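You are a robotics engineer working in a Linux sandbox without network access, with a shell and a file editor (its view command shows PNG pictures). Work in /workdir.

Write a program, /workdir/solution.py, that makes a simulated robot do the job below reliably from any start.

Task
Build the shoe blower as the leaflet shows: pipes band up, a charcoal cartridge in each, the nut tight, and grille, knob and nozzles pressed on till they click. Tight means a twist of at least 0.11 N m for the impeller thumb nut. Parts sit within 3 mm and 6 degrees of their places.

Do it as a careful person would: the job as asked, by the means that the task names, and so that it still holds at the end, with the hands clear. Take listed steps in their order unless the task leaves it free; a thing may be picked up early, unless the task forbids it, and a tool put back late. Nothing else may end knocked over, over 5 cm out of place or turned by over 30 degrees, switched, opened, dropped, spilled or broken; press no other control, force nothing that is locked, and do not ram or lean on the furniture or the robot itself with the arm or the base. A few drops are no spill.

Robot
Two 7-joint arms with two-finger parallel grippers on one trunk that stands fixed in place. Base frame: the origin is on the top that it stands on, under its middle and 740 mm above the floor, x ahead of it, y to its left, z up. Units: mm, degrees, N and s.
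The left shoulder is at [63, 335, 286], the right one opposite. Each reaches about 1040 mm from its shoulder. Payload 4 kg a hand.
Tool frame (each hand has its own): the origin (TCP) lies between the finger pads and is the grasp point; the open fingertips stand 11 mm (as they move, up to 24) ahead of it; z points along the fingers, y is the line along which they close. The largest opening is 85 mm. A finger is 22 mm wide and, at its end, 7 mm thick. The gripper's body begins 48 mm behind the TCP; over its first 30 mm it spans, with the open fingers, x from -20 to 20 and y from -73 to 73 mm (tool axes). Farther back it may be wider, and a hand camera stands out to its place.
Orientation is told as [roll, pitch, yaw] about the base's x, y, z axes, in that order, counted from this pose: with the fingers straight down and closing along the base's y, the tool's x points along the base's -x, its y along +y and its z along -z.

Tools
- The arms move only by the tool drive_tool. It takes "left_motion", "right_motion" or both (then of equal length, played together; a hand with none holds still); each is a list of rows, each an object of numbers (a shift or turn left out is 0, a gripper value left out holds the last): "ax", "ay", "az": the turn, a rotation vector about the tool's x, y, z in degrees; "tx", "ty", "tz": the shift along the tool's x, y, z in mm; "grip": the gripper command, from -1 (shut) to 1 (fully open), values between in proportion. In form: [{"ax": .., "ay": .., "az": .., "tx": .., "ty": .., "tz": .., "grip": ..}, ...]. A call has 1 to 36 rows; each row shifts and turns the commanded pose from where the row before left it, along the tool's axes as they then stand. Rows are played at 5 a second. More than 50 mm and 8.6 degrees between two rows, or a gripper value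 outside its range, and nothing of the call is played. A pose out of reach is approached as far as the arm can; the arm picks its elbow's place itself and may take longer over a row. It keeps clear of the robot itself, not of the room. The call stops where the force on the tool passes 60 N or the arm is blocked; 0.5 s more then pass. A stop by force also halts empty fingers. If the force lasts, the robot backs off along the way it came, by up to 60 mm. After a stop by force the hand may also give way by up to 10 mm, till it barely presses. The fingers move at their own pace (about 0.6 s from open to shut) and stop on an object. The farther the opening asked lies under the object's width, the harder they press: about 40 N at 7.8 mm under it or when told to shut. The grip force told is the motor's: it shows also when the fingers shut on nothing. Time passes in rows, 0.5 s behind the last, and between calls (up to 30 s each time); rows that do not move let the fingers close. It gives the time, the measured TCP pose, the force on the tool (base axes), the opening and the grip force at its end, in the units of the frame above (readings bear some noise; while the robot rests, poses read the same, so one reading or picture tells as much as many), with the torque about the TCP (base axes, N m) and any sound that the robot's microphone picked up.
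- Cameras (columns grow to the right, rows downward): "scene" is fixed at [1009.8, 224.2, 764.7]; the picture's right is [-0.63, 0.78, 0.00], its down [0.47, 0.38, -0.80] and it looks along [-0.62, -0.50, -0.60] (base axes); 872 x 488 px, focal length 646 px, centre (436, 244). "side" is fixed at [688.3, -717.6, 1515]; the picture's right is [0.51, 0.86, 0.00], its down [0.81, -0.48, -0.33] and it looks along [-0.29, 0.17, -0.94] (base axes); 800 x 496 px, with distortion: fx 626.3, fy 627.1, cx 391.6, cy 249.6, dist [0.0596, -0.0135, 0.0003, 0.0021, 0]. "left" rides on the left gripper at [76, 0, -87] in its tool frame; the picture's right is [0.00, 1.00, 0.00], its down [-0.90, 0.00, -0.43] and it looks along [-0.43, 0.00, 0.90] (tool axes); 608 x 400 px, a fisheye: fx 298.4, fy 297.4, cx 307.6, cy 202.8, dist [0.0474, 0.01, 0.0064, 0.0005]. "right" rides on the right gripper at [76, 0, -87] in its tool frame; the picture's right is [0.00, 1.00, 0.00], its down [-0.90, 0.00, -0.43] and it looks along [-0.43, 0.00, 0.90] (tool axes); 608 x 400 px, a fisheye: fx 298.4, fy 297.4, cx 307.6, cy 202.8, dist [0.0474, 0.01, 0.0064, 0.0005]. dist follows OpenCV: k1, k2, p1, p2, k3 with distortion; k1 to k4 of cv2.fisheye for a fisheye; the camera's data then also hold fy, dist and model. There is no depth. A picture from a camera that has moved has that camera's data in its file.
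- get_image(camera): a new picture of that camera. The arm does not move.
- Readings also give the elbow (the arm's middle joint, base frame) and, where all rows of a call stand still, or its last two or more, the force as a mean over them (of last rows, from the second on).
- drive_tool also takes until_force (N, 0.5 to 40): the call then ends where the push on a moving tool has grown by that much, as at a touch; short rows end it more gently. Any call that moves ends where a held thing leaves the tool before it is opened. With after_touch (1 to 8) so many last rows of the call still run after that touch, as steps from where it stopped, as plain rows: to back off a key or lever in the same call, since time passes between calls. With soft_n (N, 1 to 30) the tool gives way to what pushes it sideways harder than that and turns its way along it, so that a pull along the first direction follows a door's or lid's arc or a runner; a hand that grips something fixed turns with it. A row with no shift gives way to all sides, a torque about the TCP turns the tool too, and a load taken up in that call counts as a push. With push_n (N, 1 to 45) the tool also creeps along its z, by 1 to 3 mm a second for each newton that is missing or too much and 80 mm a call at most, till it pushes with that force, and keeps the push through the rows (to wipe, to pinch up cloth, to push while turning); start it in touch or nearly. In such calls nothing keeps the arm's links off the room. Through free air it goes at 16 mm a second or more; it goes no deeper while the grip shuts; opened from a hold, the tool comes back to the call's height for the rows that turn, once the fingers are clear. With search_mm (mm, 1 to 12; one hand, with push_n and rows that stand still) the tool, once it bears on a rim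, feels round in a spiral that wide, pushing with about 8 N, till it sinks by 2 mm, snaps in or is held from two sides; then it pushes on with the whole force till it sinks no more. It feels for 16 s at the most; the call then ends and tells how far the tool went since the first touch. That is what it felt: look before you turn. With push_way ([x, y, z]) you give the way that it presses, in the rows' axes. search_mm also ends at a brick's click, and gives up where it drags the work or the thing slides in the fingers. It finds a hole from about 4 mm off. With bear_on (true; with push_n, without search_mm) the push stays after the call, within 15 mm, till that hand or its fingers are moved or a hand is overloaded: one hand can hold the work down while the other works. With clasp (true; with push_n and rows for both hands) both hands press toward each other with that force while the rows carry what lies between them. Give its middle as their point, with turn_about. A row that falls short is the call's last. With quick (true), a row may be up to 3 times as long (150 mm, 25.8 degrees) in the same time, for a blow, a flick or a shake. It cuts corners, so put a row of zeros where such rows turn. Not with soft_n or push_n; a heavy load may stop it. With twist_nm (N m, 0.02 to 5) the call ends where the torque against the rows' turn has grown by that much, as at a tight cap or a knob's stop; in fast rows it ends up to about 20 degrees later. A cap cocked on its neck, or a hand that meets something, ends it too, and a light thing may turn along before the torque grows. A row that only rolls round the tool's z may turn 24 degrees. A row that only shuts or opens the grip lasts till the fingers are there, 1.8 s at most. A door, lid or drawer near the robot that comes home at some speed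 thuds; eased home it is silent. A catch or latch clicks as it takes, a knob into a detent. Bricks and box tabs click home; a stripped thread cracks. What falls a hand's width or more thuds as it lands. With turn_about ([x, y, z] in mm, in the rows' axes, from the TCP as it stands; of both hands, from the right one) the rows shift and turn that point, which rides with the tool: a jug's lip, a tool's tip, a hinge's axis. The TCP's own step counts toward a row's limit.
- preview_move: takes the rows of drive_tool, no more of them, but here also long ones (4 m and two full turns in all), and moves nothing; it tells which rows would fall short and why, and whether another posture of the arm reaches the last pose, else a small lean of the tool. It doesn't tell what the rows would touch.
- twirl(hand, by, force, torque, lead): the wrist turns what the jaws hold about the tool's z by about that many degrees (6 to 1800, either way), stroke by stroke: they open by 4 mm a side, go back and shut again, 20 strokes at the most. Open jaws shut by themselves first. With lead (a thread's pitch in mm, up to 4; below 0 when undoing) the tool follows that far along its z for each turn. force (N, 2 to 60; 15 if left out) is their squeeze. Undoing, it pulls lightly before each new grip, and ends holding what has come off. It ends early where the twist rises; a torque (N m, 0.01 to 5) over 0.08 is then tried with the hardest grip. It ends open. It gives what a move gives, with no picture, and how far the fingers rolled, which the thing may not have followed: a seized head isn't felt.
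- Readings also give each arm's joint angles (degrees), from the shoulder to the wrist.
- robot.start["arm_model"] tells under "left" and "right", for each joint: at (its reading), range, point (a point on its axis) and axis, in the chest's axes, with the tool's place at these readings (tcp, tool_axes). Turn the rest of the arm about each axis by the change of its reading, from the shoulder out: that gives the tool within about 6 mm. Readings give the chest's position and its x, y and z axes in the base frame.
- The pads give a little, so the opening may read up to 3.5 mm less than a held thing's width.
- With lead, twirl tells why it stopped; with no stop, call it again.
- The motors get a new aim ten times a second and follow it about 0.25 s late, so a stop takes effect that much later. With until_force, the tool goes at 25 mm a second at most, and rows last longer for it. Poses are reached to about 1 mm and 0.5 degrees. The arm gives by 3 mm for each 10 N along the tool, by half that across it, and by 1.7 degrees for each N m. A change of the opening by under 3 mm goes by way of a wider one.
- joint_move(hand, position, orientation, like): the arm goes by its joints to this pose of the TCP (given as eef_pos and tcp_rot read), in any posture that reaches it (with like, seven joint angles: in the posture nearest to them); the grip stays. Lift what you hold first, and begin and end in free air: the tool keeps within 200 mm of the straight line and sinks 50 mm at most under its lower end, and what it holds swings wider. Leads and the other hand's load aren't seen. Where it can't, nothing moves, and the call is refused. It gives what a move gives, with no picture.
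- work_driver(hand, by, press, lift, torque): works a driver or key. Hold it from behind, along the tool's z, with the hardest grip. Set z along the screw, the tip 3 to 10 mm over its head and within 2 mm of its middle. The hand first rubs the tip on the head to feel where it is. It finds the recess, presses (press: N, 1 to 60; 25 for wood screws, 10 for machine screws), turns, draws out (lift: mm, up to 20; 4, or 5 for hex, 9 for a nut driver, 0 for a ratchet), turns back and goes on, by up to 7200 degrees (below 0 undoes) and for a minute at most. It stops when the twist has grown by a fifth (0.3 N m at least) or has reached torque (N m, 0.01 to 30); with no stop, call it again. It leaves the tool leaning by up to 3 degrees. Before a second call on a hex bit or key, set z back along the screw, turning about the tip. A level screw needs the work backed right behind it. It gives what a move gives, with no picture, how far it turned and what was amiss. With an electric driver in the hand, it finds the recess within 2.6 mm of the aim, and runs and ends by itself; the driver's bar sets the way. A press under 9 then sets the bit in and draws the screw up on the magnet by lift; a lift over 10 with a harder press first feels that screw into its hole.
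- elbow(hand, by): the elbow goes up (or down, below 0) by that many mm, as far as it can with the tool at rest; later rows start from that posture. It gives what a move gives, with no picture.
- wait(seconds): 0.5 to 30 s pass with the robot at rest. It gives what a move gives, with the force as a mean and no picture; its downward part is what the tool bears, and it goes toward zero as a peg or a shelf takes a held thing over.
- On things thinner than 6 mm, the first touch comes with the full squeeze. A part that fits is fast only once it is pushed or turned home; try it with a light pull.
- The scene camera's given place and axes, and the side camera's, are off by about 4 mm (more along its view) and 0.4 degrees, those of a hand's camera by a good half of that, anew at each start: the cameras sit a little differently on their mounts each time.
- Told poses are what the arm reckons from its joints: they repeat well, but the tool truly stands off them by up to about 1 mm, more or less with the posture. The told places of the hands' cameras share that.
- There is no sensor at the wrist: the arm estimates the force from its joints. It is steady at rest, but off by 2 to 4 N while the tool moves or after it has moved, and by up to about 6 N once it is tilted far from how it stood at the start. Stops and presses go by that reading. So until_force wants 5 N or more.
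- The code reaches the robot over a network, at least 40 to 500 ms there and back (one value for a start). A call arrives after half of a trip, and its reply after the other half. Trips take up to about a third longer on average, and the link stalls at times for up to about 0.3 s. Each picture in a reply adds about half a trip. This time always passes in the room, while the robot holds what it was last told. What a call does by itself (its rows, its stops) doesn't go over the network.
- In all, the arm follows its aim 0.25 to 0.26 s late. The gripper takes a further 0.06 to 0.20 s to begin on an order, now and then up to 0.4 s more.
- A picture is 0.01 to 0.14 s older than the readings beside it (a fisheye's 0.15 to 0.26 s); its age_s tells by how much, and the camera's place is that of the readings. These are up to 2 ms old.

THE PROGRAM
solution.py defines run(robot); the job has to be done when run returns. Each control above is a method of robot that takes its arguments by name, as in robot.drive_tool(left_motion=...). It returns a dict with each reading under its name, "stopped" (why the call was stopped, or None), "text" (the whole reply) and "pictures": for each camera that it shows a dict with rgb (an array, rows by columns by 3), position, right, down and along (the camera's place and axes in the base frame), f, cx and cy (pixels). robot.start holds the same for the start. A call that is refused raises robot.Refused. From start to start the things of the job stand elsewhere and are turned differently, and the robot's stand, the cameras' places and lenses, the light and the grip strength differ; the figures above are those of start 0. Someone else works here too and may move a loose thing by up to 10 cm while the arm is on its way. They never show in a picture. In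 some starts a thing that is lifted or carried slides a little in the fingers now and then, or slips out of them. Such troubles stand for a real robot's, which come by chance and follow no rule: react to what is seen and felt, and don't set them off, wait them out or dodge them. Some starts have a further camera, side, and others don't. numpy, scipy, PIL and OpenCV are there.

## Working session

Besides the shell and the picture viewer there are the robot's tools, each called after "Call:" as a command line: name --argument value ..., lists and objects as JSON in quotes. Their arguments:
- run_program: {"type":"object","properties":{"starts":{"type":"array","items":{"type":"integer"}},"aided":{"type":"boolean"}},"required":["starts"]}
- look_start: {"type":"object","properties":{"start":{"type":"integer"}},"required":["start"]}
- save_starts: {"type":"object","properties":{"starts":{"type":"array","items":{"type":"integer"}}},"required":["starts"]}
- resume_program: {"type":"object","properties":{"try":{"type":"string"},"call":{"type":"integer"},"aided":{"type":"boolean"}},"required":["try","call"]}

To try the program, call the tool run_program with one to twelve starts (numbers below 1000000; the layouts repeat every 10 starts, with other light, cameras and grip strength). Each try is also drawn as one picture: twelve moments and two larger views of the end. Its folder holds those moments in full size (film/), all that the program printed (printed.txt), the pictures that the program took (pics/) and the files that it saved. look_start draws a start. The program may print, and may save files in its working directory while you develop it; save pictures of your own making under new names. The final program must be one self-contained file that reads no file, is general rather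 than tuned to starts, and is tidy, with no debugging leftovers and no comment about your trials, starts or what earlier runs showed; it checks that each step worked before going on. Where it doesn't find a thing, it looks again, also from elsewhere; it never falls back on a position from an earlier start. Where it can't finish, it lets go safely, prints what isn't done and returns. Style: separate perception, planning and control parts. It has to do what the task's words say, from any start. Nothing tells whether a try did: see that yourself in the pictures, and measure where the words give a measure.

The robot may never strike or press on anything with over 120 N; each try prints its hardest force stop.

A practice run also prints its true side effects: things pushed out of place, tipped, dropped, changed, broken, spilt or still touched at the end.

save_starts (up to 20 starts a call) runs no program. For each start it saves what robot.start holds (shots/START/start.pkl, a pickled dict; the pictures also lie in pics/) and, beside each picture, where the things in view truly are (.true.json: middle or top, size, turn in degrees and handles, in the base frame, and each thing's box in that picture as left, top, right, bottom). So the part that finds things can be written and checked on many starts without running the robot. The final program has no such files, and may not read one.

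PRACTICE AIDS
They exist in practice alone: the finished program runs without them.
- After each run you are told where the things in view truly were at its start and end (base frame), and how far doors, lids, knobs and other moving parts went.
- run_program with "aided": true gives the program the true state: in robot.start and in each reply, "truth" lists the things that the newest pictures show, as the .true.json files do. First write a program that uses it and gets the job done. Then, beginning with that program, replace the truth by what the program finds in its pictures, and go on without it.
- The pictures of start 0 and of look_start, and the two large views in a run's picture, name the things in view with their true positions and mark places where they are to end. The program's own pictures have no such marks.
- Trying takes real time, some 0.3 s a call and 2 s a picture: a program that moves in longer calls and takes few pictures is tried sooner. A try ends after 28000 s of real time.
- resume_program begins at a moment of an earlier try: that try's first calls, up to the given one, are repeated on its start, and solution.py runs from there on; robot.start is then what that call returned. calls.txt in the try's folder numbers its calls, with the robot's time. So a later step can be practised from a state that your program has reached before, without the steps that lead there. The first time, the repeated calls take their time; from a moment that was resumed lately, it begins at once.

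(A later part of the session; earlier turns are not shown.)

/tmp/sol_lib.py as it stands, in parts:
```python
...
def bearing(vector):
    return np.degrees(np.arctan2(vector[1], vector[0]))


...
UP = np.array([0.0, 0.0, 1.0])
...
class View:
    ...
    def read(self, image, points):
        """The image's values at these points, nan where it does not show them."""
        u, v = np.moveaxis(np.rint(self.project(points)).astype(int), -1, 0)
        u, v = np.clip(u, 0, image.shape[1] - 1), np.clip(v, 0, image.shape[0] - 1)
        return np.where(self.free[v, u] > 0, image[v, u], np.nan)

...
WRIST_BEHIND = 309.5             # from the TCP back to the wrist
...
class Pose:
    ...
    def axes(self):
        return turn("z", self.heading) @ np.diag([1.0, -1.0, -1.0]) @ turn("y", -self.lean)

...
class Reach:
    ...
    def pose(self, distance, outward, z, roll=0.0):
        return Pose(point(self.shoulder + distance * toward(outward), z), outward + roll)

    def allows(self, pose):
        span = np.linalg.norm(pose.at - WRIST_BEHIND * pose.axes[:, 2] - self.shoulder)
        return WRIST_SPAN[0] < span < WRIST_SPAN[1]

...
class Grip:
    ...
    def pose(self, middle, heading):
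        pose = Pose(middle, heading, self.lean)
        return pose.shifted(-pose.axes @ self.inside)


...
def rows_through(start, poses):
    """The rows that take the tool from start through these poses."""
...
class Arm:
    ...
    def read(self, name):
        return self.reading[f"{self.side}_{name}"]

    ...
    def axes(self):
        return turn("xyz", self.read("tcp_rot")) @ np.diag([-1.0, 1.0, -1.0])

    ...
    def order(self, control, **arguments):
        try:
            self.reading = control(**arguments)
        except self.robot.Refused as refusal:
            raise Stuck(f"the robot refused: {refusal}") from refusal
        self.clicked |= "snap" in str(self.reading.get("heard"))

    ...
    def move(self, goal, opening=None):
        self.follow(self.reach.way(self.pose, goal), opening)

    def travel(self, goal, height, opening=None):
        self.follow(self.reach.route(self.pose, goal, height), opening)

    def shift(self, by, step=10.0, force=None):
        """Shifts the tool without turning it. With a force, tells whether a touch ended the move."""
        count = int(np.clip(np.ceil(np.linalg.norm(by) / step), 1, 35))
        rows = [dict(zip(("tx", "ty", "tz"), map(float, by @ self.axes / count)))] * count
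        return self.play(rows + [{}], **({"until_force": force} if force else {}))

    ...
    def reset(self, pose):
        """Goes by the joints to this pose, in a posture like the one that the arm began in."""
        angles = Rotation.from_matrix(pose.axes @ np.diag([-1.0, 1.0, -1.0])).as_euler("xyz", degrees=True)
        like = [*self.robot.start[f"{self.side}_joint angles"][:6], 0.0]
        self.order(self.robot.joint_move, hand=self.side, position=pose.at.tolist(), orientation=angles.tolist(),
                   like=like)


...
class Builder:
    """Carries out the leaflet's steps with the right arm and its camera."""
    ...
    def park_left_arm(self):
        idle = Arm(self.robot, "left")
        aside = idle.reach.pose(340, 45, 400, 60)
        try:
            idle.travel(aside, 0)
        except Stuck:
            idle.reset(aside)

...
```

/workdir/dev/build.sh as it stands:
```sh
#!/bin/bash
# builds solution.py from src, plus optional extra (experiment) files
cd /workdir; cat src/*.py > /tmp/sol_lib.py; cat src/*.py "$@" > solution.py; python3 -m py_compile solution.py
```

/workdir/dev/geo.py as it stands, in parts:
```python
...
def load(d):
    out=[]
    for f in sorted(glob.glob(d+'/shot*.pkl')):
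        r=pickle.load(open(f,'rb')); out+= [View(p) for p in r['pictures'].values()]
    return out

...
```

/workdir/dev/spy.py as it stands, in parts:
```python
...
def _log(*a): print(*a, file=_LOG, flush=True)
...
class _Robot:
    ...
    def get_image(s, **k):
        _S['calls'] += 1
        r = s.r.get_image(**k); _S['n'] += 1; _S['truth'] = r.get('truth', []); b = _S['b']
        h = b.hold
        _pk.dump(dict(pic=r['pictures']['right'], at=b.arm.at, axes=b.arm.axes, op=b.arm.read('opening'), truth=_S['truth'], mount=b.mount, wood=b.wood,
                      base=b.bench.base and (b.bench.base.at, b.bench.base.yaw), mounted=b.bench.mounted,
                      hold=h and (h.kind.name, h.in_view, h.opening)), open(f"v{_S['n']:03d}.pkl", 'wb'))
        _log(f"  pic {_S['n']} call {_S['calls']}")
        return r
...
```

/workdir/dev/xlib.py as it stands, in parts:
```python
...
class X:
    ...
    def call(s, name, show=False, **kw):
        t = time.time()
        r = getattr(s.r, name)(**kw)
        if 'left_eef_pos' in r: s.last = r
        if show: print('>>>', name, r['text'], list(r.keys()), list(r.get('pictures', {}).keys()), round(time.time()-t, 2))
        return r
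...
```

```bash
cd /workdir; export OMP_NUM_THREADS=1 OPENBLAS_NUM_THREADS=1
python3 - <<'E'
import pickle
d={}
for s in list(range(20))+list(range(30,70)):
    st=pickle.load(open(f'/workdir/shots/{s}/start.pkl','rb')); d[tuple(round(x) for x in st['right_eef_pos']+st['left_eef_pos'])]=s
print(len(d))
open('/workdir/dev/which.py','w').write('\n_WHICH = '+repr(d)+'''
def _which(robot):
    p = np.array(list(robot.start['right_eef_pos']) + list(robot.start['left_eef_pos']))
    return _WHICH[min(_WHICH, key=lambda k: np.abs(p - k).sum())]
''')
E
cat > /tmp/x1.py <<'E'

def _xb(s):
    k = _which(s.robot) % 12
    s.park_left_arm(); a = s.arm
    combos = list(product((0, 1), (320, 420, 520, 620), (-140, -100, -60, -20, 0, 20, 60, 100, 140)))[k::12]
    def sw():
        e = np.array(a.read('elbow')) - s.reach.shoulder; w = a.at - WRIST_BEHIND * a.axes[:, 2] - s.reach.shoulder; n = w / np.linalg.norm(w)
        u = UP - n * n[2]; u /= np.linalg.norm(u); return f"{bearing((e @ u, e @ np.cross(n, u))):.0f}"
    first = True
    for mode, d, roll in combos:
        out = f'XX mode{mode} d{d} roll{roll}:'
        try:
            p = replace(s.reach.pose(d, 25, 185, roll), lean=28)
            if not (s.reach.allows(p) and s.reach.allows(replace(p, lean=-62))): _log(out, 'no'); continue
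            a.travel(p, 260); out += ' ' + sw()
            if first:
                r = s.robot.preview_move(right_motion=rows_through(a, [replace(p, lean=-62)])); _log('PREVIEW', {k: v for k, v in r.items() if k != 'pictures'}); first = False
            for lean in ((10, -8, -26, -44, -62) if mode else (-17, -62)):
                a.move(replace(p, lean=lean)); out += ' ' + sw()
                if mode:
                    a.order(s.robot.elbow, hand='right', by=200); out += '>' + sw()
            a.shift(-15 * UP, step=2); out += ' |' + sw()
            out += f" span{np.linalg.norm(a.at - WRIST_BEHIND * a.axes[:, 2] - s.reach.shoulder):.0f} ez{a.read('elbow')[2]:.0f} {np.array(a.read('joint angles')).astype(int)}"
            a.shift(75 * UP, step=25); a.move(replace(a.pose, lean=0)); out += ' back ' + sw()
        except Trouble as t: out += ' !! ' + str(t)[-60:]
        _log(out)
        with suppress(Trouble): a.shift(40 * UP, step=20)
        a.reset(s.reach.pose(400, 20, 330))
Builder.build = _xb
Builder.leave = lambda s: None
E
dev/build.sh dev/spy.py dev/which.py /tmp/x1.py
```

```text
60
```

Call:
run_program --starts '[0,1,2,3,4,5,6,7,8,33,10,11]' --aided true

```text
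start 0: the program ran to its end; ended at 111 s after 51 calls; force stops 0; side effects: none; picture: runs/023_start0/film.png
truly, at the start (base frame, mm): blower base middle [235.0, -328.0, 45.0], turned 81.0 degrees; fan impeller middle [375.0, -553.0, 9.0], turned 103.0 degrees; fan cowl middle [293.0, -548.0, 23.0], turned 105.0 degrees; filter pad middle [233.0, -662.0, 7.0], turned 87.0 degrees; air pipe middle [194.0, -91.0, 75.0], turned 118.0 degrees; charcoal cartridge middle [379.0, -132.0, 20.0], turned 97.0 degrees; air pipe middle [164.0, -34.0, 75.0], turned 118.0 degrees; charcoal cartridge middle [379.0, -36.0, 20.0], turned 117.0 degrees; air pipe middle [133.0, 23.0, 75.0], turned 118.0 degrees; charcoal cartridge middle [394.0, 40.0, 20.0], turned 100.0 degrees; air pipe middle [102.0, 80.0, 75.0], turned 118.0 degrees; charcoal cartridge middle [437.0, 47.0, 20.0], turned 83.0 degrees; impeller thumb nut middle [442.0, -547.0, 6.0], turned 109.0 degrees; intake grille middle [182.0, -566.0, 7.0], turned 89.0 degrees; timer knob middle [141.0, -649.0, 9.0], turned 97.0 degrees; air nozzle middle [272.0, -119.0, 22.0], turned 77.0 degrees
truly, at the end (base frame, mm): blower base middle [235.0, -328.0, 45.0], turned 81.0 degrees; fan impeller middle [375.0, -553.0, 9.0], turned 103.0 degrees; fan cowl middle [293.0, -548.0, 23.0], turned 105.0 degrees; filter pad middle [233.0, -662.0, 7.0], turned 87.0 degrees; air pipe middle [194.0, -91.0, 75.0], turned 118.0 degrees; charcoal cartridge middle [379.0, -132.0, 20.0], turned 97.0 degrees; air pipe middle [164.0, -34.0, 75.0], turned 118.0 degrees; charcoal cartridge middle [379.0, -36.0, 20.0], turned 117.0 degrees; air pipe middle [133.0, 23.0, 75.0], turned 118.0 degrees; charcoal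 cartridge middle [394.0, 40.0, 20.0], turned 100.0 degrees; air pipe middle [102.0, 80.0, 75.0], turned 118.0 degrees; charcoal cartridge middle [437.0, 47.0, 20.0], turned 83.0 degrees; impeller thumb nut middle [442.0, -547.0, 6.0], turned 109.0 degrees; intake grille middle [182.0, -566.0, 7.0], turned 89.0 degrees; timer knob middle [141.0, -649.0, 9.0], turned 97.0 degrees; air nozzle middle [272.0, -119.0, 22.0], turned 77.0 degrees

start 1: the program ran to its end; ended at 112 s after 51 calls; force stops 0; side effects: none; picture: runs/023_start1/film.png
truly, at the start (base frame, mm): blower base middle [338.0, -346.0, 45.0], turned 72.0 degrees; fan impeller middle [427.0, -563.0, 9.0], turned 75.0 degrees; fan cowl middle [331.0, -578.0, 23.0], turned 78.0 degrees; filter pad middle [456.0, -667.0, 7.0], turned 117.0 degrees; air pipe middle [159.0, -243.0, 75.0], turned 102.0 degrees; charcoal cartridge middle [495.0, -120.0, 20.0], turned 83.0 degrees; air pipe middle [145.0, -179.0, 75.0], turned 102.0 degrees; charcoal cartridge middle [462.0, -64.0, 20.0], turned 56.0 degrees; air pipe middle [131.0, -116.0, 75.0], turned 102.0 degrees; charcoal cartridge middle [415.0, -94.0, 20.0], turned 102.0 degrees; air pipe middle [117.0, -52.0, 75.0], turned 102.0 degrees; charcoal cartridge middle [429.0, 24.0, 20.0], turned 84.0 degrees; impeller thumb nut middle [395.0, -668.0, 6.0], turned 84.0 degrees; intake grille middle [247.0, -565.0, 7.0], turned 90.0 degrees; timer knob middle [181.0, -556.0, 9.0], turned 88.0 degrees; air nozzle middle [231.0, -76.0, 22.0], turned 87.0 degrees
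truly, at the end (base frame, mm): blower base middle [338.0, -346.0, 45.0], turned 72.0 degrees; fan impeller middle [427.0, -563.0, 9.0], turned 75.0 degrees; fan cowl middle [331.0, -578.0, 23.0], turned 78.0 degrees; filter pad middle [456.0, -667.0, 7.0], turned 117.0 degrees; air pipe middle [159.0, -243.0, 75.0], turned 102.0 degrees; charcoal cartridge middle [495.0, -120.0, 20.0], turned 83.0 degrees; air pipe middle [145.0, -179.0, 75.0], turned 102.0 degrees; charcoal cartridge middle [462.0, -64.0, 20.0], turned 56.0 degrees; air pipe middle [131.0, -116.0, 75.0], turned 102.0 degrees; charcoal cartridge middle [415.0, -94.0, 20.0], turned 102.0 degrees; air pipe middle [117.0, -52.0, 75.0], turned 102.0 degrees; charcoal cartridge middle [429.0, 24.0, 20.0], turned 84.0 degrees; impeller thumb nut middle [395.0, -668.0, 6.0], turned 84.0 degrees; intake grille middle [247.0, -565.0, 7.0], turned 90.0 degrees; timer knob middle [181.0, -556.0, 9.0], turned 88.0 degrees; air nozzle middle [231.0, -76.0, 22.0], turned 87.0 degrees

start 2: the program ran to its end; ended at 60 s after 27 calls; force stops 0; side effects: none; picture: runs/023_start2/film.png
truly, at the start (base frame, mm): blower base middle [318.0, -355.0, 45.0], turned 81.0 degrees; fan impeller middle [476.0, -447.0, 9.0], turned 108.0 degrees; fan cowl middle [353.0, -575.0, 23.0], turned 91.0 degrees; filter pad middle [396.0, -692.0, 7.0], turned 107.0 degrees; air pipe middle [93.0, -184.0, 75.0], turned 70.0 degrees; charcoal cartridge middle [382.0, -140.0, 20.0], turned 74.0 degrees; air pipe middle [115.0, -123.0, 75.0], turned 70.0 degrees; charcoal cartridge middle [329.0, -98.0, 20.0], turned 100.0 degrees; air pipe middle [137.0, -62.0, 75.0], turned 70.0 degrees; charcoal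 cartridge middle [487.0, 9.0, 20.0], turned 101.0 degrees; air pipe middle [158.0, 0.0, 75.0], turned 70.0 degrees; charcoal cartridge middle [416.0, -5.0, 20.0], turned 59.0 degrees; impeller thumb nut middle [468.0, -636.0, 6.0], turned 123.0 degrees; intake grille middle [243.0, -568.0, 7.0], turned 88.0 degrees; timer knob middle [266.0, -706.0, 9.0], turned 123.0 degrees; air nozzle middle [243.0, -87.0, 22.0], turned 103.0 degrees
truly, at the end (base frame, mm): blower base middle [318.0, -355.0, 45.0], turned 81.0 degrees; fan impeller middle [476.0, -447.0, 9.0], turned 108.0 degrees; fan cowl middle [353.0, -575.0, 23.0], turned 91.0 degrees; filter pad middle [396.0, -692.0, 7.0], turned 107.0 degrees; air pipe middle [93.0, -184.0, 75.0], turned 70.0 degrees; charcoal cartridge middle [382.0, -140.0, 20.0], turned 74.0 degrees; air pipe middle [115.0, -123.0, 75.0], turned 70.0 degrees; charcoal cartridge middle [329.0, -98.0, 20.0], turned 100.0 degrees; air pipe middle [137.0, -62.0, 75.0], turned 70.0 degrees; charcoal cartridge middle [487.0, 9.0, 20.0], turned 101.0 degrees; air pipe middle [158.0, 0.0, 75.0], turned 70.0 degrees; charcoal cartridge middle [416.0, -5.0, 20.0], turned 59.0 degrees; impeller thumb nut middle [468.0, -636.0, 6.0], turned 123.0 degrees; intake grille middle [243.0, -568.0, 7.0], turned 88.0 degrees; timer knob middle [266.0, -706.0, 9.0], turned 123.0 degrees; air nozzle middle [243.0, -87.0, 22.0], turned 103.0 degrees

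start 3: the program ran to its end; ended at 61 s after 28 calls; force stops 0; side effects: none; picture: runs/023_start3/film.png
truly, at the start (base frame, mm): blower base middle [295.0, -327.0, 45.0], turned 92.0 degrees; fan impeller middle [467.0, -505.0, 9.0], turned 107.0 degrees; fan cowl middle [356.0, -564.0, 23.0], turned 105.0 degrees; filter pad middle [369.0, -686.0, 7.0], turned 68.0 degrees; air pipe middle [176.0, -114.0, 75.0], turned 112.0 degrees; charcoal cartridge middle [357.0, -59.0, 20.0], turned 87.0 degrees; air pipe middle [151.0, -54.0, 75.0], turned 112.0 degrees; charcoal cartridge middle [497.0, -95.0, 20.0], turned 87.0 degrees; air pipe middle [126.0, 6.0, 75.0], turned 112.0 degrees; charcoal cartridge middle [350.0, -111.0, 20.0], turned 66.0 degrees; air pipe middle [102.0, 66.0, 75.0], turned 112.0 degrees; charcoal cartridge middle [400.0, 91.0, 20.0], turned 118.0 degrees; impeller thumb nut middle [450.0, -593.0, 6.0], turned 80.0 degrees; intake grille middle [238.0, -597.0, 7.0], turned 87.0 degrees; timer knob middle [174.0, -619.0, 9.0], turned 86.0 degrees; air nozzle middle [444.0, -190.0, 22.0], turned 57.0 degrees
truly, at the end (base frame, mm): blower base middle [295.0, -327.0, 45.0], turned 92.0 degrees; fan impeller middle [467.0, -505.0, 9.0], turned 107.0 degrees; fan cowl middle [356.0, -564.0, 23.0], turned 105.0 degrees; filter pad middle [369.0, -686.0, 7.0], turned 68.0 degrees; air pipe middle [176.0, -114.0, 75.0], turned 112.0 degrees; charcoal cartridge middle [357.0, -59.0, 20.0], turned 87.0 degrees; air pipe middle [151.0, -54.0, 75.0], turned 112.0 degrees; charcoal cartridge middle [497.0, -95.0, 20.0], turned 87.0 degrees; air pipe middle [126.0, 6.0, 75.0], turned 112.0 degrees; charcoal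 cartridge middle [350.0, -111.0, 20.0], turned 66.0 degrees; air pipe middle [102.0, 66.0, 75.0], turned 112.0 degrees; charcoal cartridge middle [400.0, 91.0, 20.0], turned 118.0 degrees; impeller thumb nut middle [450.0, -593.0, 6.0], turned 80.0 degrees; intake grille middle [238.0, -597.0, 7.0], turned 87.0 degrees; timer knob middle [174.0, -619.0, 9.0], turned 86.0 degrees; air nozzle middle [444.0, -190.0, 22.0], turned 57.0 degrees

start 4: the program ran to its end; ended at 116 s after 52 calls; force stops 0; side effects: none; picture: runs/023_start4/film.png
truly, at the start (base frame, mm): blower base middle [241.0, -339.0, 45.0], turned 81.0 degrees; fan impeller middle [399.0, -567.0, 9.0], turned 97.0 degrees; fan cowl middle [300.0, -564.0, 23.0], turned 64.0 degrees; filter pad middle [290.0, -678.0, 7.0], turned 94.0 degrees; air pipe middle [119.0, -79.0, 75.0], turned 80.0 degrees; charcoal cartridge middle [450.0, -199.0, 20.0], turned 85.0 degrees; air pipe middle [130.0, -15.0, 75.0], turned 80.0 degrees; charcoal cartridge middle [396.0, -60.0, 20.0], turned 86.0 degrees; air pipe middle [141.0, 49.0, 75.0], turned 80.0 degrees; charcoal cartridge middle [442.0, -29.0, 20.0], turned 109.0 degrees; air pipe middle [153.0, 113.0, 75.0], turned 80.0 degrees; charcoal cartridge middle [354.0, 49.0, 20.0], turned 91.0 degrees; impeller thumb nut middle [381.0, -627.0, 6.0], turned 73.0 degrees; intake grille middle [186.0, -569.0, 7.0], turned 102.0 degrees; timer knob middle [110.0, -561.0, 9.0], turned 83.0 degrees; air nozzle middle [305.0, -129.0, 22.0], turned 76.0 degrees
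truly, at the end (base frame, mm): blower base middle [241.0, -339.0, 45.0], turned 81.0 degrees; fan impeller middle [399.0, -567.0, 9.0], turned 97.0 degrees; fan cowl middle [300.0, -564.0, 23.0], turned 64.0 degrees; filter pad middle [290.0, -678.0, 7.0], turned 94.0 degrees; air pipe middle [119.0, -79.0, 75.0], turned 80.0 degrees; charcoal cartridge middle [450.0, -199.0, 20.0], turned 85.0 degrees; air pipe middle [130.0, -15.0, 75.0], turned 80.0 degrees; charcoal cartridge middle [396.0, -60.0, 20.0], turned 86.0 degrees; air pipe middle [141.0, 49.0, 75.0], turned 80.0 degrees; charcoal cartridge middle [442.0, -29.0, 20.0], turned 109.0 degrees; air pipe middle [153.0, 113.0, 75.0], turned 80.0 degrees; charcoal cartridge middle [354.0, 49.0, 20.0], turned 91.0 degrees; impeller thumb nut middle [381.0, -627.0, 6.0], turned 73.0 degrees; intake grille middle [186.0, -569.0, 7.0], turned 102.0 degrees; timer knob middle [110.0, -561.0, 9.0], turned 83.0 degrees; air nozzle middle [305.0, -129.0, 22.0], turned 76.0 degrees

start 5: the program ran to its end; ended at 74 s after 26 calls; force stops 0; side effects: none; picture: runs/023_start5/film.png
truly, at the start (base frame, mm): blower base middle [248.0, -334.0, 45.0], turned 101.0 degrees; fan impeller middle [381.0, -558.0, 9.0], turned 56.0 degrees; fan cowl middle [292.0, -552.0, 23.0], turned 80.0 degrees; filter pad middle [414.0, -656.0, 7.0], turned 67.0 degrees; air pipe middle [136.0, -107.0, 75.0], turned 90.0 degrees; charcoal cartridge middle [420.0, -110.0, 20.0], turned 60.0 degrees; air pipe middle [135.0, -42.0, 75.0], turned 90.0 degrees; charcoal cartridge middle [269.0, -8.0, 20.0], turned 95.0 degrees; air pipe middle [135.0, 23.0, 75.0], turned 90.0 degrees; charcoal cartridge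 middle [371.0, -72.0, 20.0], turned 118.0 degrees; air pipe middle [135.0, 88.0, 75.0], turned 90.0 degrees; charcoal cartridge middle [339.0, 22.0, 20.0], turned 59.0 degrees; impeller thumb nut middle [451.0, -557.0, 6.0], turned 87.0 degrees; intake grille middle [135.0, -576.0, 7.0], turned 90.0 degrees; timer knob middle [107.0, -654.0, 9.0], turned 100.0 degrees; air nozzle middle [400.0, -246.0, 22.0], turned 105.0 degrees
truly, at the end (base frame, mm): blower base middle [248.0, -334.0, 45.0], turned 101.0 degrees; fan impeller middle [381.0, -558.0, 9.0], turned 56.0 degrees; fan cowl middle [292.0, -552.0, 23.0], turned 80.0 degrees; filter pad middle [414.0, -656.0, 7.0], turned 67.0 degrees; air pipe middle [136.0, -107.0, 75.0], turned 90.0 degrees; charcoal cartridge middle [420.0, -110.0, 20.0], turned 60.0 degrees; air pipe middle [135.0, -42.0, 75.0], turned 90.0 degrees; charcoal cartridge middle [269.0, -8.0, 20.0], turned 95.0 degrees; air pipe middle [135.0, 23.0, 75.0], turned 90.0 degrees; charcoal cartridge middle [371.0, -72.0, 20.0], turned 118.0 degrees; air pipe middle [135.0, 88.0, 75.0], turned 90.0 degrees; charcoal cartridge middle [339.0, 22.0, 20.0], turned 59.0 degrees; impeller thumb nut middle [451.0, -557.0, 6.0], turned 87.0 degrees; intake grille middle [135.0, -576.0, 7.0], turned 90.0 degrees; timer knob middle [107.0, -654.0, 9.0], turned 100.0 degrees; air nozzle middle [400.0, -246.0, 22.0], turned 105.0 degrees

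start 6: the program ran to its end; ended at 68 s after 28 calls; force stops 0; side effects: none; picture: runs/023_start6/film.png
truly, at the start (base frame, mm): blower base middle [245.0, -336.0, 45.0], turned 91.0 degrees; fan impeller middle [424.0, -560.0, 9.0], turned 96.0 degrees; fan cowl middle [310.0, -572.0, 23.0], turned 99.0 degrees; filter pad middle [308.0, -678.0, 7.0], turned 93.0 degrees; air pipe middle [195.0, -96.0, 75.0], turned 101.0 degrees; charcoal cartridge middle [344.0, -125.0, 20.0], turned 102.0 degrees; air pipe middle [183.0, -32.0, 75.0], turned 101.0 degrees; charcoal cartridge middle [383.0, -30.0, 20.0], turned 89.0 degrees; air pipe middle [171.0, 32.0, 75.0], turned 101.0 degrees; charcoal cartridge middle [439.0, 1.0, 20.0], turned 123.0 degrees; air pipe middle [159.0, 96.0, 75.0], turned 101.0 degrees; charcoal cartridge middle [399.0, 46.0, 20.0], turned 94.0 degrees; impeller thumb nut middle [394.0, -654.0, 6.0], turned 107.0 degrees; intake grille middle [199.0, -541.0, 7.0], turned 91.0 degrees; timer knob middle [222.0, -651.0, 9.0], turned 104.0 degrees; air nozzle middle [397.0, -201.0, 22.0], turned 75.0 degrees
truly, at the end (base frame, mm): blower base middle [245.0, -336.0, 45.0], turned 91.0 degrees; fan impeller middle [424.0, -560.0, 9.0], turned 96.0 degrees; fan cowl middle [310.0, -572.0, 23.0], turned 99.0 degrees; filter pad middle [308.0, -678.0, 7.0], turned 93.0 degrees; air pipe middle [195.0, -96.0, 75.0], turned 101.0 degrees; charcoal cartridge middle [344.0, -125.0, 20.0], turned 102.0 degrees; air pipe middle [183.0, -32.0, 75.0], turned 101.0 degrees; charcoal cartridge middle [383.0, -30.0, 20.0], turned 89.0 degrees; air pipe middle [171.0, 32.0, 75.0], turned 101.0 degrees; charcoal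 cartridge middle [439.0, 1.0, 20.0], turned 123.0 degrees; air pipe middle [159.0, 96.0, 75.0], turned 101.0 degrees; charcoal cartridge middle [399.0, 46.0, 20.0], turned 94.0 degrees; impeller thumb nut middle [394.0, -654.0, 6.0], turned 107.0 degrees; intake grille middle [199.0, -541.0, 7.0], turned 91.0 degrees; timer knob middle [222.0, -651.0, 9.0], turned 104.0 degrees; air nozzle middle [397.0, -201.0, 22.0], turned 75.0 degrees

start 7: the program ran to its end; ended at 126 s after 52 calls; force stops 0; side effects: none; picture: runs/023_start7/film.png
truly, at the start (base frame, mm): blower base middle [443.0, -175.0, 45.0], turned 132.0 degrees; fan impeller middle [680.0, -240.0, 9.0], turned 120.0 degrees; fan cowl middle [599.0, -315.0, 23.0], turned 126.0 degrees; filter pad middle [523.0, -409.0, 7.0], turned 128.0 degrees; air pipe middle [242.0, -166.0, 75.0], turned 143.0 degrees; charcoal cartridge middle [318.0, -28.0, 20.0], turned 150.0 degrees; air pipe middle [190.0, -127.0, 75.0], turned 143.0 degrees; charcoal cartridge middle [326.0, 49.0, 20.0], turned 110.0 degrees; air pipe middle [139.0, -88.0, 75.0], turned 143.0 degrees; charcoal cartridge middle [276.0, 140.0, 20.0], turned 114.0 degrees; air pipe middle [87.0, -49.0, 75.0], turned 143.0 degrees; charcoal cartridge middle [131.0, 107.0, 20.0], turned 111.0 degrees; impeller thumb nut middle [697.0, -314.0, 6.0], turned 112.0 degrees; intake grille middle [413.0, -368.0, 7.0], turned 119.0 degrees; timer knob middle [447.0, -447.0, 9.0], turned 150.0 degrees; air nozzle middle [249.0, -59.0, 22.0], turned 122.0 degrees
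truly, at the end (base frame, mm): blower base middle [443.0, -175.0, 45.0], turned 132.0 degrees; fan impeller middle [680.0, -240.0, 9.0], turned 120.0 degrees; fan cowl middle [599.0, -315.0, 23.0], turned 126.0 degrees; filter pad middle [523.0, -409.0, 7.0], turned 128.0 degrees; air pipe middle [242.0, -166.0, 75.0], turned 143.0 degrees; charcoal cartridge middle [318.0, -28.0, 20.0], turned 150.0 degrees; air pipe middle [190.0, -127.0, 75.0], turned 143.0 degrees; charcoal cartridge middle [326.0, 49.0, 20.0], turned 110.0 degrees; air pipe middle [139.0, -88.0, 75.0], turned 143.0 degrees; charcoal cartridge middle [276.0, 140.0, 20.0], turned 114.0 degrees; air pipe middle [87.0, -49.0, 75.0], turned 143.0 degrees; charcoal cartridge middle [131.0, 107.0, 20.0], turned 111.0 degrees; impeller thumb nut middle [697.0, -314.0, 6.0], turned 112.0 degrees; intake grille middle [413.0, -368.0, 7.0], turned 119.0 degrees; timer knob middle [447.0, -447.0, 9.0], turned 150.0 degrees; air nozzle middle [249.0, -59.0, 22.0], turned 122.0 degrees

start 8: the program ran to its end; ended at 126 s after 52 calls; force stops 0; side effects: none; picture: runs/023_start8/film.png
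truly, at the start (base frame, mm): blower base middle [258.0, -358.0, 45.0], turned 87.0 degrees; fan impeller middle [439.0, -501.0, 9.0], turned 97.0 degrees; fan cowl middle [297.0, -573.0, 23.0], turned 89.0 degrees; filter pad middle [403.0, -603.0, 7.0], turned 95.0 degrees; air pipe middle [167.0, -142.0, 75.0], turned 93.0 degrees; charcoal cartridge middle [417.0, -125.0, 20.0], turned 82.0 degrees; air pipe middle [164.0, -77.0, 75.0], turned 93.0 degrees; charcoal cartridge middle [366.0, -42.0, 20.0], turned 123.0 degrees; air pipe middle [161.0, -12.0, 75.0], turned 93.0 degrees; charcoal cartridge middle [442.0, 20.0, 20.0], turned 84.0 degrees; air pipe middle [158.0, 53.0, 75.0], turned 93.0 degrees; charcoal cartridge middle [421.0, 106.0, 20.0], turned 112.0 degrees; impeller thumb nut middle [355.0, -671.0, 6.0], turned 67.0 degrees; intake grille middle [213.0, -569.0, 7.0], turned 88.0 degrees; timer knob middle [188.0, -683.0, 9.0], turned 78.0 degrees; air nozzle middle [301.0, -120.0, 22.0], turned 59.0 degrees
truly, at the end (base frame, mm): blower base middle [258.0, -358.0, 45.0], turned 87.0 degrees; fan impeller middle [439.0, -501.0, 9.0], turned 97.0 degrees; fan cowl middle [297.0, -573.0, 23.0], turned 89.0 degrees; filter pad middle [403.0, -603.0, 7.0], turned 95.0 degrees; air pipe middle [167.0, -142.0, 75.0], turned 93.0 degrees; charcoal cartridge middle [417.0, -125.0, 20.0], turned 82.0 degrees; air pipe middle [164.0, -77.0, 75.0], turned 93.0 degrees; charcoal cartridge middle [366.0, -42.0, 20.0], turned 123.0 degrees; air pipe middle [161.0, -12.0, 75.0], turned 93.0 degrees; charcoal cartridge middle [442.0, 20.0, 20.0], turned 84.0 degrees; air pipe middle [158.0, 53.0, 75.0], turned 93.0 degrees; charcoal cartridge middle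 [421.0, 106.0, 20.0], turned 112.0 degrees; impeller thumb nut middle [355.0, -671.0, 6.0], turned 67.0 degrees; intake grille middle [213.0, -569.0, 7.0], turned 88.0 degrees; timer knob middle [188.0, -683.0, 9.0], turned 78.0 degrees; air nozzle middle [301.0, -120.0, 22.0], turned 59.0 degrees

start 33: the program ran to its end; ended at 116 s after 49 calls; force stops 0; side effects: none; picture: runs/023_start33/film.png
truly, at the start (base frame, mm): blower base middle [296.0, -327.0, 45.0], turned 92.0 degrees; fan impeller middle [467.0, -505.0, 9.0], turned 107.0 degrees; fan cowl middle [356.0, -563.0, 23.0], turned 105.0 degrees; filter pad middle [369.0, -685.0, 7.0], turned 68.0 degrees; air pipe middle [176.0, -114.0, 75.0], turned 112.0 degrees; charcoal cartridge middle [357.0, -58.0, 20.0], turned 87.0 degrees; air pipe middle [151.0, -54.0, 75.0], turned 112.0 degrees; charcoal cartridge middle [498.0, -95.0, 20.0], turned 87.0 degrees; air pipe middle [126.0, 6.0, 75.0], turned 112.0 degrees; charcoal cartridge middle [350.0, -111.0, 20.0], turned 66.0 degrees; air pipe middle [102.0, 66.0, 75.0], turned 112.0 degrees; charcoal cartridge middle [400.0, 91.0, 20.0], turned 118.0 degrees; impeller thumb nut middle [450.0, -592.0, 6.0], turned 80.0 degrees; intake grille middle [238.0, -597.0, 7.0], turned 87.0 degrees; timer knob middle [174.0, -619.0, 9.0], turned 86.0 degrees; air nozzle middle [444.0, -190.0, 22.0], turned 57.0 degrees
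truly, at the end (base frame, mm): blower base middle [296.0, -327.0, 45.0], turned 92.0 degrees; fan impeller middle [467.0, -505.0, 9.0], turned 107.0 degrees; fan cowl middle [356.0, -563.0, 23.0], turned 105.0 degrees; filter pad middle [369.0, -685.0, 7.0], turned 68.0 degrees; air pipe middle [176.0, -114.0, 75.0], turned 112.0 degrees; charcoal cartridge middle [357.0, -58.0, 20.0], turned 87.0 degrees; air pipe middle [151.0, -54.0, 75.0], turned 112.0 degrees; charcoal cartridge middle [498.0, -95.0, 20.0], turned 87.0 degrees; air pipe middle [126.0, 6.0, 75.0], turned 112.0 degrees; charcoal cartridge middle [350.0, -111.0, 20.0], turned 66.0 degrees; air pipe middle [102.0, 66.0, 75.0], turned 112.0 degrees; charcoal cartridge middle [400.0, 91.0, 20.0], turned 118.0 degrees; impeller thumb nut middle [450.0, -592.0, 6.0], turned 80.0 degrees; intake grille middle [238.0, -597.0, 7.0], turned 87.0 degrees; timer knob middle [174.0, -619.0, 9.0], turned 86.0 degrees; air nozzle middle [444.0, -190.0, 22.0], turned 57.0 degrees

start 10: the program ran to its end; ended at 127 s after 51 calls; force stops 0; side effects: none; picture: runs/023_start10/film.png
truly, at the start (base frame, mm): blower base middle [235.0, -328.0, 45.0], turned 81.0 degrees; fan impeller middle [375.0, -553.0, 9.0], turned 103.0 degrees; fan cowl middle [293.0, -548.0, 23.0], turned 105.0 degrees; filter pad middle [233.0, -662.0, 7.0], turned 87.0 degrees; air pipe middle [194.0, -91.0, 75.0], turned 118.0 degrees; charcoal cartridge middle [379.0, -132.0, 20.0], turned 97.0 degrees; air pipe middle [164.0, -34.0, 75.0], turned 118.0 degrees; charcoal cartridge middle [379.0, -36.0, 20.0], turned 117.0 degrees; air pipe middle [133.0, 23.0, 75.0], turned 118.0 degrees;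 charcoal cartridge middle [394.0, 40.0, 20.0], turned 100.0 degrees; air pipe middle [102.0, 80.0, 75.0], turned 118.0 degrees; charcoal cartridge middle [437.0, 47.0, 20.0], turned 83.0 degrees; impeller thumb nut middle [442.0, -547.0, 6.0], turned 109.0 degrees; intake grille middle [182.0, -566.0, 7.0], turned 89.0 degrees; timer knob middle [141.0, -649.0, 9.0], turned 97.0 degrees; air nozzle middle [272.0, -119.0, 22.0], turned 77.0 degrees
truly, at the end (base frame, mm): blower base middle [235.0, -328.0, 45.0], turned 81.0 degrees; fan impeller middle [375.0, -553.0, 9.0], turned 103.0 degrees; fan cowl middle [293.0, -548.0, 23.0], turned 105.0 degrees; filter pad middle [233.0, -662.0, 7.0], turned 87.0 degrees; air pipe middle [194.0, -91.0, 75.0], turned 118.0 degrees; charcoal cartridge middle [379.0, -132.0, 20.0], turned 97.0 degrees; air pipe middle [164.0, -34.0, 75.0], turned 118.0 degrees; charcoal cartridge middle [379.0, -36.0, 20.0], turned 117.0 degrees; air pipe middle [133.0, 23.0, 75.0], turned 118.0 degrees; charcoal cartridge middle [394.0, 40.0, 20.0], turned 100.0 degrees; air pipe middle [102.0, 80.0, 75.0], turned 118.0 degrees; charcoal cartridge middle [437.0, 47.0, 20.0], turned 83.0 degrees; impeller thumb nut middle [442.0, -547.0, 6.0], turned 109.0 degrees; intake grille middle [182.0, -566.0, 7.0], turned 89.0 degrees; timer knob middle [141.0, -649.0, 9.0], turned 97.0 degrees; air nozzle middle [272.0, -119.0, 22.0], turned 77.0 degrees

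start 11: the program ran to its end; ended at 112 s after 51 calls; force stops 0; side effects: none; picture: runs/023_start11/film.png
truly, at the start (base frame, mm): blower base middle [337.0, -346.0, 45.0], turned 72.0 degrees; fan impeller middle [426.0, -564.0, 9.0], turned 75.0 degrees; fan cowl middle [331.0, -578.0, 23.0], turned 78.0 degrees; filter pad middle [455.0, -668.0, 7.0], turned 117.0 degrees; air pipe middle [158.0, -243.0, 75.0], turned 102.0 degrees; charcoal cartridge middle [494.0, -120.0, 20.0], turned 83.0 degrees; air pipe middle [145.0, -179.0, 75.0], turned 102.0 degrees; charcoal cartridge middle [462.0, -64.0, 20.0], turned 56.0 degrees; air pipe middle [131.0, -116.0, 75.0], turned 102.0 degrees; charcoal cartridge middle [415.0, -94.0, 20.0], turned 102.0 degrees; air pipe middle [117.0, -52.0, 75.0], turned 102.0 degrees; charcoal cartridge middle [429.0, 23.0, 20.0], turned 84.0 degrees; impeller thumb nut middle [394.0, -668.0, 6.0], turned 84.0 degrees; intake grille middle [247.0, -565.0, 7.0], turned 90.0 degrees; timer knob middle [181.0, -556.0, 9.0], turned 88.0 degrees; air nozzle middle [231.0, -76.0, 22.0], turned 87.0 degrees
truly, at the end (base frame, mm): blower base middle [337.0, -346.0, 45.0], turned 72.0 degrees; fan impeller middle [426.0, -564.0, 9.0], turned 75.0 degrees; fan cowl middle [331.0, -578.0, 23.0], turned 78.0 degrees; filter pad middle [455.0, -668.0, 7.0], turned 117.0 degrees; air pipe middle [158.0, -243.0, 75.0], turned 102.0 degrees; charcoal cartridge middle [494.0, -120.0, 20.0], turned 83.0 degrees; air pipe middle [145.0, -179.0, 75.0], turned 102.0 degrees; charcoal cartridge middle [462.0, -64.0, 20.0], turned 56.0 degrees; air pipe middle [131.0, -116.0, 75.0], turned 102.0 degrees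; charcoal cartridge middle [415.0, -94.0, 20.0], turned 102.0 degrees; air pipe middle [117.0, -52.0, 75.0], turned 102.0 degrees; charcoal cartridge middle [429.0, 23.0, 20.0], turned 84.0 degrees; impeller thumb nut middle [394.0, -668.0, 6.0], turned 84.0 degrees; intake grille middle [247.0, -565.0, 7.0], turned 90.0 degrees; timer knob middle [181.0, -556.0, 9.0], turned 88.0 degrees; air nozzle middle [231.0, -76.0, 22.0], turned 87.0 degrees
```

```bash
cd /workdir; cat runs/023_*/log.txt | grep ^XX | sort -t: -k1,1V | cut -c4-170; grep -h PREVIEW runs/023_start0/log.txt | cut -c1-600
```

```text
mode0 d320 roll0: no
mode0 d320 roll20: no
mode0 d320 roll60: 24 25 68 |67 span300 ez435 [-73  70 -75 133  10  25  86] back 19
mode0 d320 roll100: -1 2 6 |7 span457 ez583 [-16  45  -7 104 -34  82 155] back 3
mode0 d320 roll140: 6 25 40 |41 span559 ez480 [-16  63 -45  80   1  99 135] back 13
mode0 d320 roll-20: no
mode0 d320 roll-60: 11 4 1 |1 span302 ez625 [  76   36    0  134   63   65 -170] back 1
mode0 d320 roll-100: 2 -1 -7 |-7 span456 ez583 [  68   44   11  105   33   81 -153] back -1
mode0 d320 roll-140: 0 -5 -13 |-13 span559 ez532 [  53   54   17   82   12  101 -153] back -1
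mode0 d420 roll0: no
mode0 d420 roll20: no
mode0 d420 roll60: 11 15 47 |48 span370 ez511 [-53  58 -59 120 -30  29 122] back 16
mode0 d420 roll100: 21 36 59 |59 span538 ez433 [-35  70 -63  85   1  74 108] back 27
mode0 d420 roll140: 12 35 48 |47 span654 ez414 [ -7  73 -48  53   4 113 130] !! the arm fell short of its pose
mode0 d420 roll-20: no
mode0 d420 roll-60: 17 5 -1 |-1 span371 ez610 [  67   39    3  121   70   64 -158] back 3
mode0 d420 roll-100: 3 -4 -13 |-14 span540 ez541 [  65   52   19   87   33   84 -139] back -3
mode0 d420 roll-140: -0 -14 -25 |-25 span653 ez454 [  52   66   29   56    8  113 -140] !! the arm fell short of its pose
mode0 d520 roll0: no
mode0 d520 roll20: -1 4 48 |49 span281 ez522 [-35  56 -61 136   0 -38  56] back 11
mode0 d520 roll60: 13 21 56 |57 span451 ez459 [-43  66 -64 104 -11  29  99] back 22
mode0 d520 roll100: 21 38 58 |59 span629 ez400 [-22  75 -60  61   0  85 106] back 31
mode0 d520 roll140: no
mode0 d520 roll-20: 12 4 -53 |-54 span281 ez501 [ 90  58  71 139  12 -39 -68] back -5
mode0 d520 roll-60: 0 -9 -37 |-38 span452 ez526 [  88   54   50  107   41   36 -123] back -10
mode0 d520 roll-100: -45 -65 -87 |-87 span627 ez313 [ 78  85  89  65 -24  89 -87] back -56
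mode0 d520 roll-140: no
mode0 d620 roll0: no
mode0 d620 roll20: no
mode0 d620 roll60: no
mode0 d620 roll100: 11 29 49 |49 span719 ez352 [ -3  81 -45  23 -12 105 107] back 22
mode0 d620 roll140: no
mode0 d620 roll-20: no
mode0 d620 roll-60: no
mode0 d620 roll-100: 6 -11 -28 |-27 span720 ez370 [  52   78   32   24   24  106 -110] back -6
mode0 d620 roll-140: no
mode1 d320 roll0: no
mode1 d320 roll20: no
mode1 d320 roll60: 20 18>13 11>11 17>13 26>6 10>10 |11 span300 ez619 [-39  37 -15 134 -60  57 166] back 4
mode1 d320 roll100: -11 -7>-7 -7>-7 -11>-11 -14>-8 -7>-7 |-7 span456 ez584 [ -3  44  11 105 -41  90 165] back -0
mode1 d320 roll140: 4 8>8 15>10 15>9 11>11 14>5 |15 span558 ez531 [ -2  54 -16  81 -12 101 155] back 4
mode1 d320 roll-20: no
mode1 d320 roll-60: 5 3>3 2>2 0>0 -2>-2 -4>-4 |-4 span300 ez626 [  83   35    9  134   62   60 -167] back -0
mode1 d320 roll-100: 3 2>2 2>2 2>2 1>1 -1>-1 |-1 span457 ez585 [  63   44    3  104   36   84 -157] back 0
mode1 d320 roll-140: 1 -2>-2 -5>-5 -8>-8 -12>-12 -15>-5 |-8 span558 ez535 [  50   53   12   82   14  101 -157] back -1
mode1 d420 roll0: no
mode1 d420 roll20: no
mode1 d420 roll60: -5 -1>-1 1>1 5>5 8>8 13>6 |7 span371 ez611 [-21  39  -8 121 -68  61 156] back 2
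mode1 d420 roll100: 18 20>5 8>8 12>3 5>5 8>8 |8 span540 ez545 [-10  52  -9  86 -38  88 144] back 1
mode1 d420 roll140: 2 8>8 14>6 9>9 12>12 14>14 |15 span654 ez463 [  4  65 -13  54 -16 115 149] !! the arm fell short of its pose
mode1 d420 roll-20: no
mode1 d420 roll-60: 13 9>9 5>5 2>2 -0>-0 -3>-3 |-3 span369 ez612 [  69   39    7  122   69   62 -157] back 2
mode1 d420 roll-100: -4 -6>-6 -9>-9 -14>-9 -13>-3 -7>-7 |-7 span540 ez545 [  61   51   11   86   37   87 -143] back 1
mode1 d420 roll-140: -6 -13>-6 -10>-10 -15>-8 -11>-11 -15>-15 |-14 span655 ez463 [  47   64   17   55   15  115 -146] !! the arm fell short of its pose
mode1 d520 roll0: no
mode1 d520 roll20: -7 -5>-5 -2>-2 3>3 30>10 6>6 |6 span282 ez626 [  0  36  -7 137  40 -54   0] back -17
mode1 d520 roll60: 13 16>9 12>12 18>13 23>10 17>12 |13 span452 ez581 [-17  45 -16 105 -66  56 143] back -2
mode1 d520 roll100: 21 27>14 21>15 22>17 23>17 23>16 |16 span629 ez482 [ -7  62 -16  62 -35  93 130] back 2
mode1 d520 roll140: no
mode1 d520 roll-20: 11 8>8 5>5 -0>-0 -28>-13 -12>-7 |-7 span281 ez625 [ 54  36  14 138 -37 -51  -3] back 18
mode1 d520 roll-60: -1 -4>-4 -7>-7 -13>-3 -10>-10 -19>-14 |-15 span451 ez578 [  71   45   22  106   64   53 -141] back 2
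mode1 d520 roll-100: -45 -51>-15 -21>-16 -22>-1 -6>-6 -11>-11 |-11 span629 ez487 [  57   61   15   63   37   93 -130] back 3
mode1 d520 roll-140: no
mode1 d620 roll0: no
mode1 d620 roll20: no
mode1 d620 roll60: no
mode1 d620 roll100: 12 18>10 17>4 11>11 19>19 27>12 |11 span721 ez374 [  1  78  -6  23 -47 110 115] back -11
mode1 d620 roll140: no
mode1 d620 roll-20: no
mode1 d620 roll-60: no
mode1 d620 roll-100: 6 -1>-1 -7>-7 -14>-14 -20>-6 -11>-12 |-12 span720 ez374 [  49   77   16   24   38  108 -113] back 9
mode1 d620 roll-140: no
PREVIEW {'stopped': None, 'text': 'every row is in reach', 'every row is in reach': '', 'truth': [{'name': 'blower base', 'centre': [235.0, -328.0, 45.0], 'size': [310.0, 167.0, 90.0], 'yaw': 81.0, 'tilt': 0, 'foot_top_z': [0.0, 90.0]}, {'name': 'fan impeller', 'centre': [375.0, -553.0, 9.0], 'size': [46.0, 46.0, 18.0], 'yaw': 103.0, 'tilt': 0, 'foot_top_z': [0.0, 18.0]}, {'name': 'fan cowl', 'centre': [293.0, -548.0, 23.0], 'size': [58.0, 58.0, 46.0], 'yaw': 105.0, 'tilt': 0, 'foot_top_z': [0.0, 46.0]}, {'name': 'filter pad', 'centre': [233.0, -662.0, 7.0], 'size': [49.0, 49.0, 14.0], 'yaw': 
```

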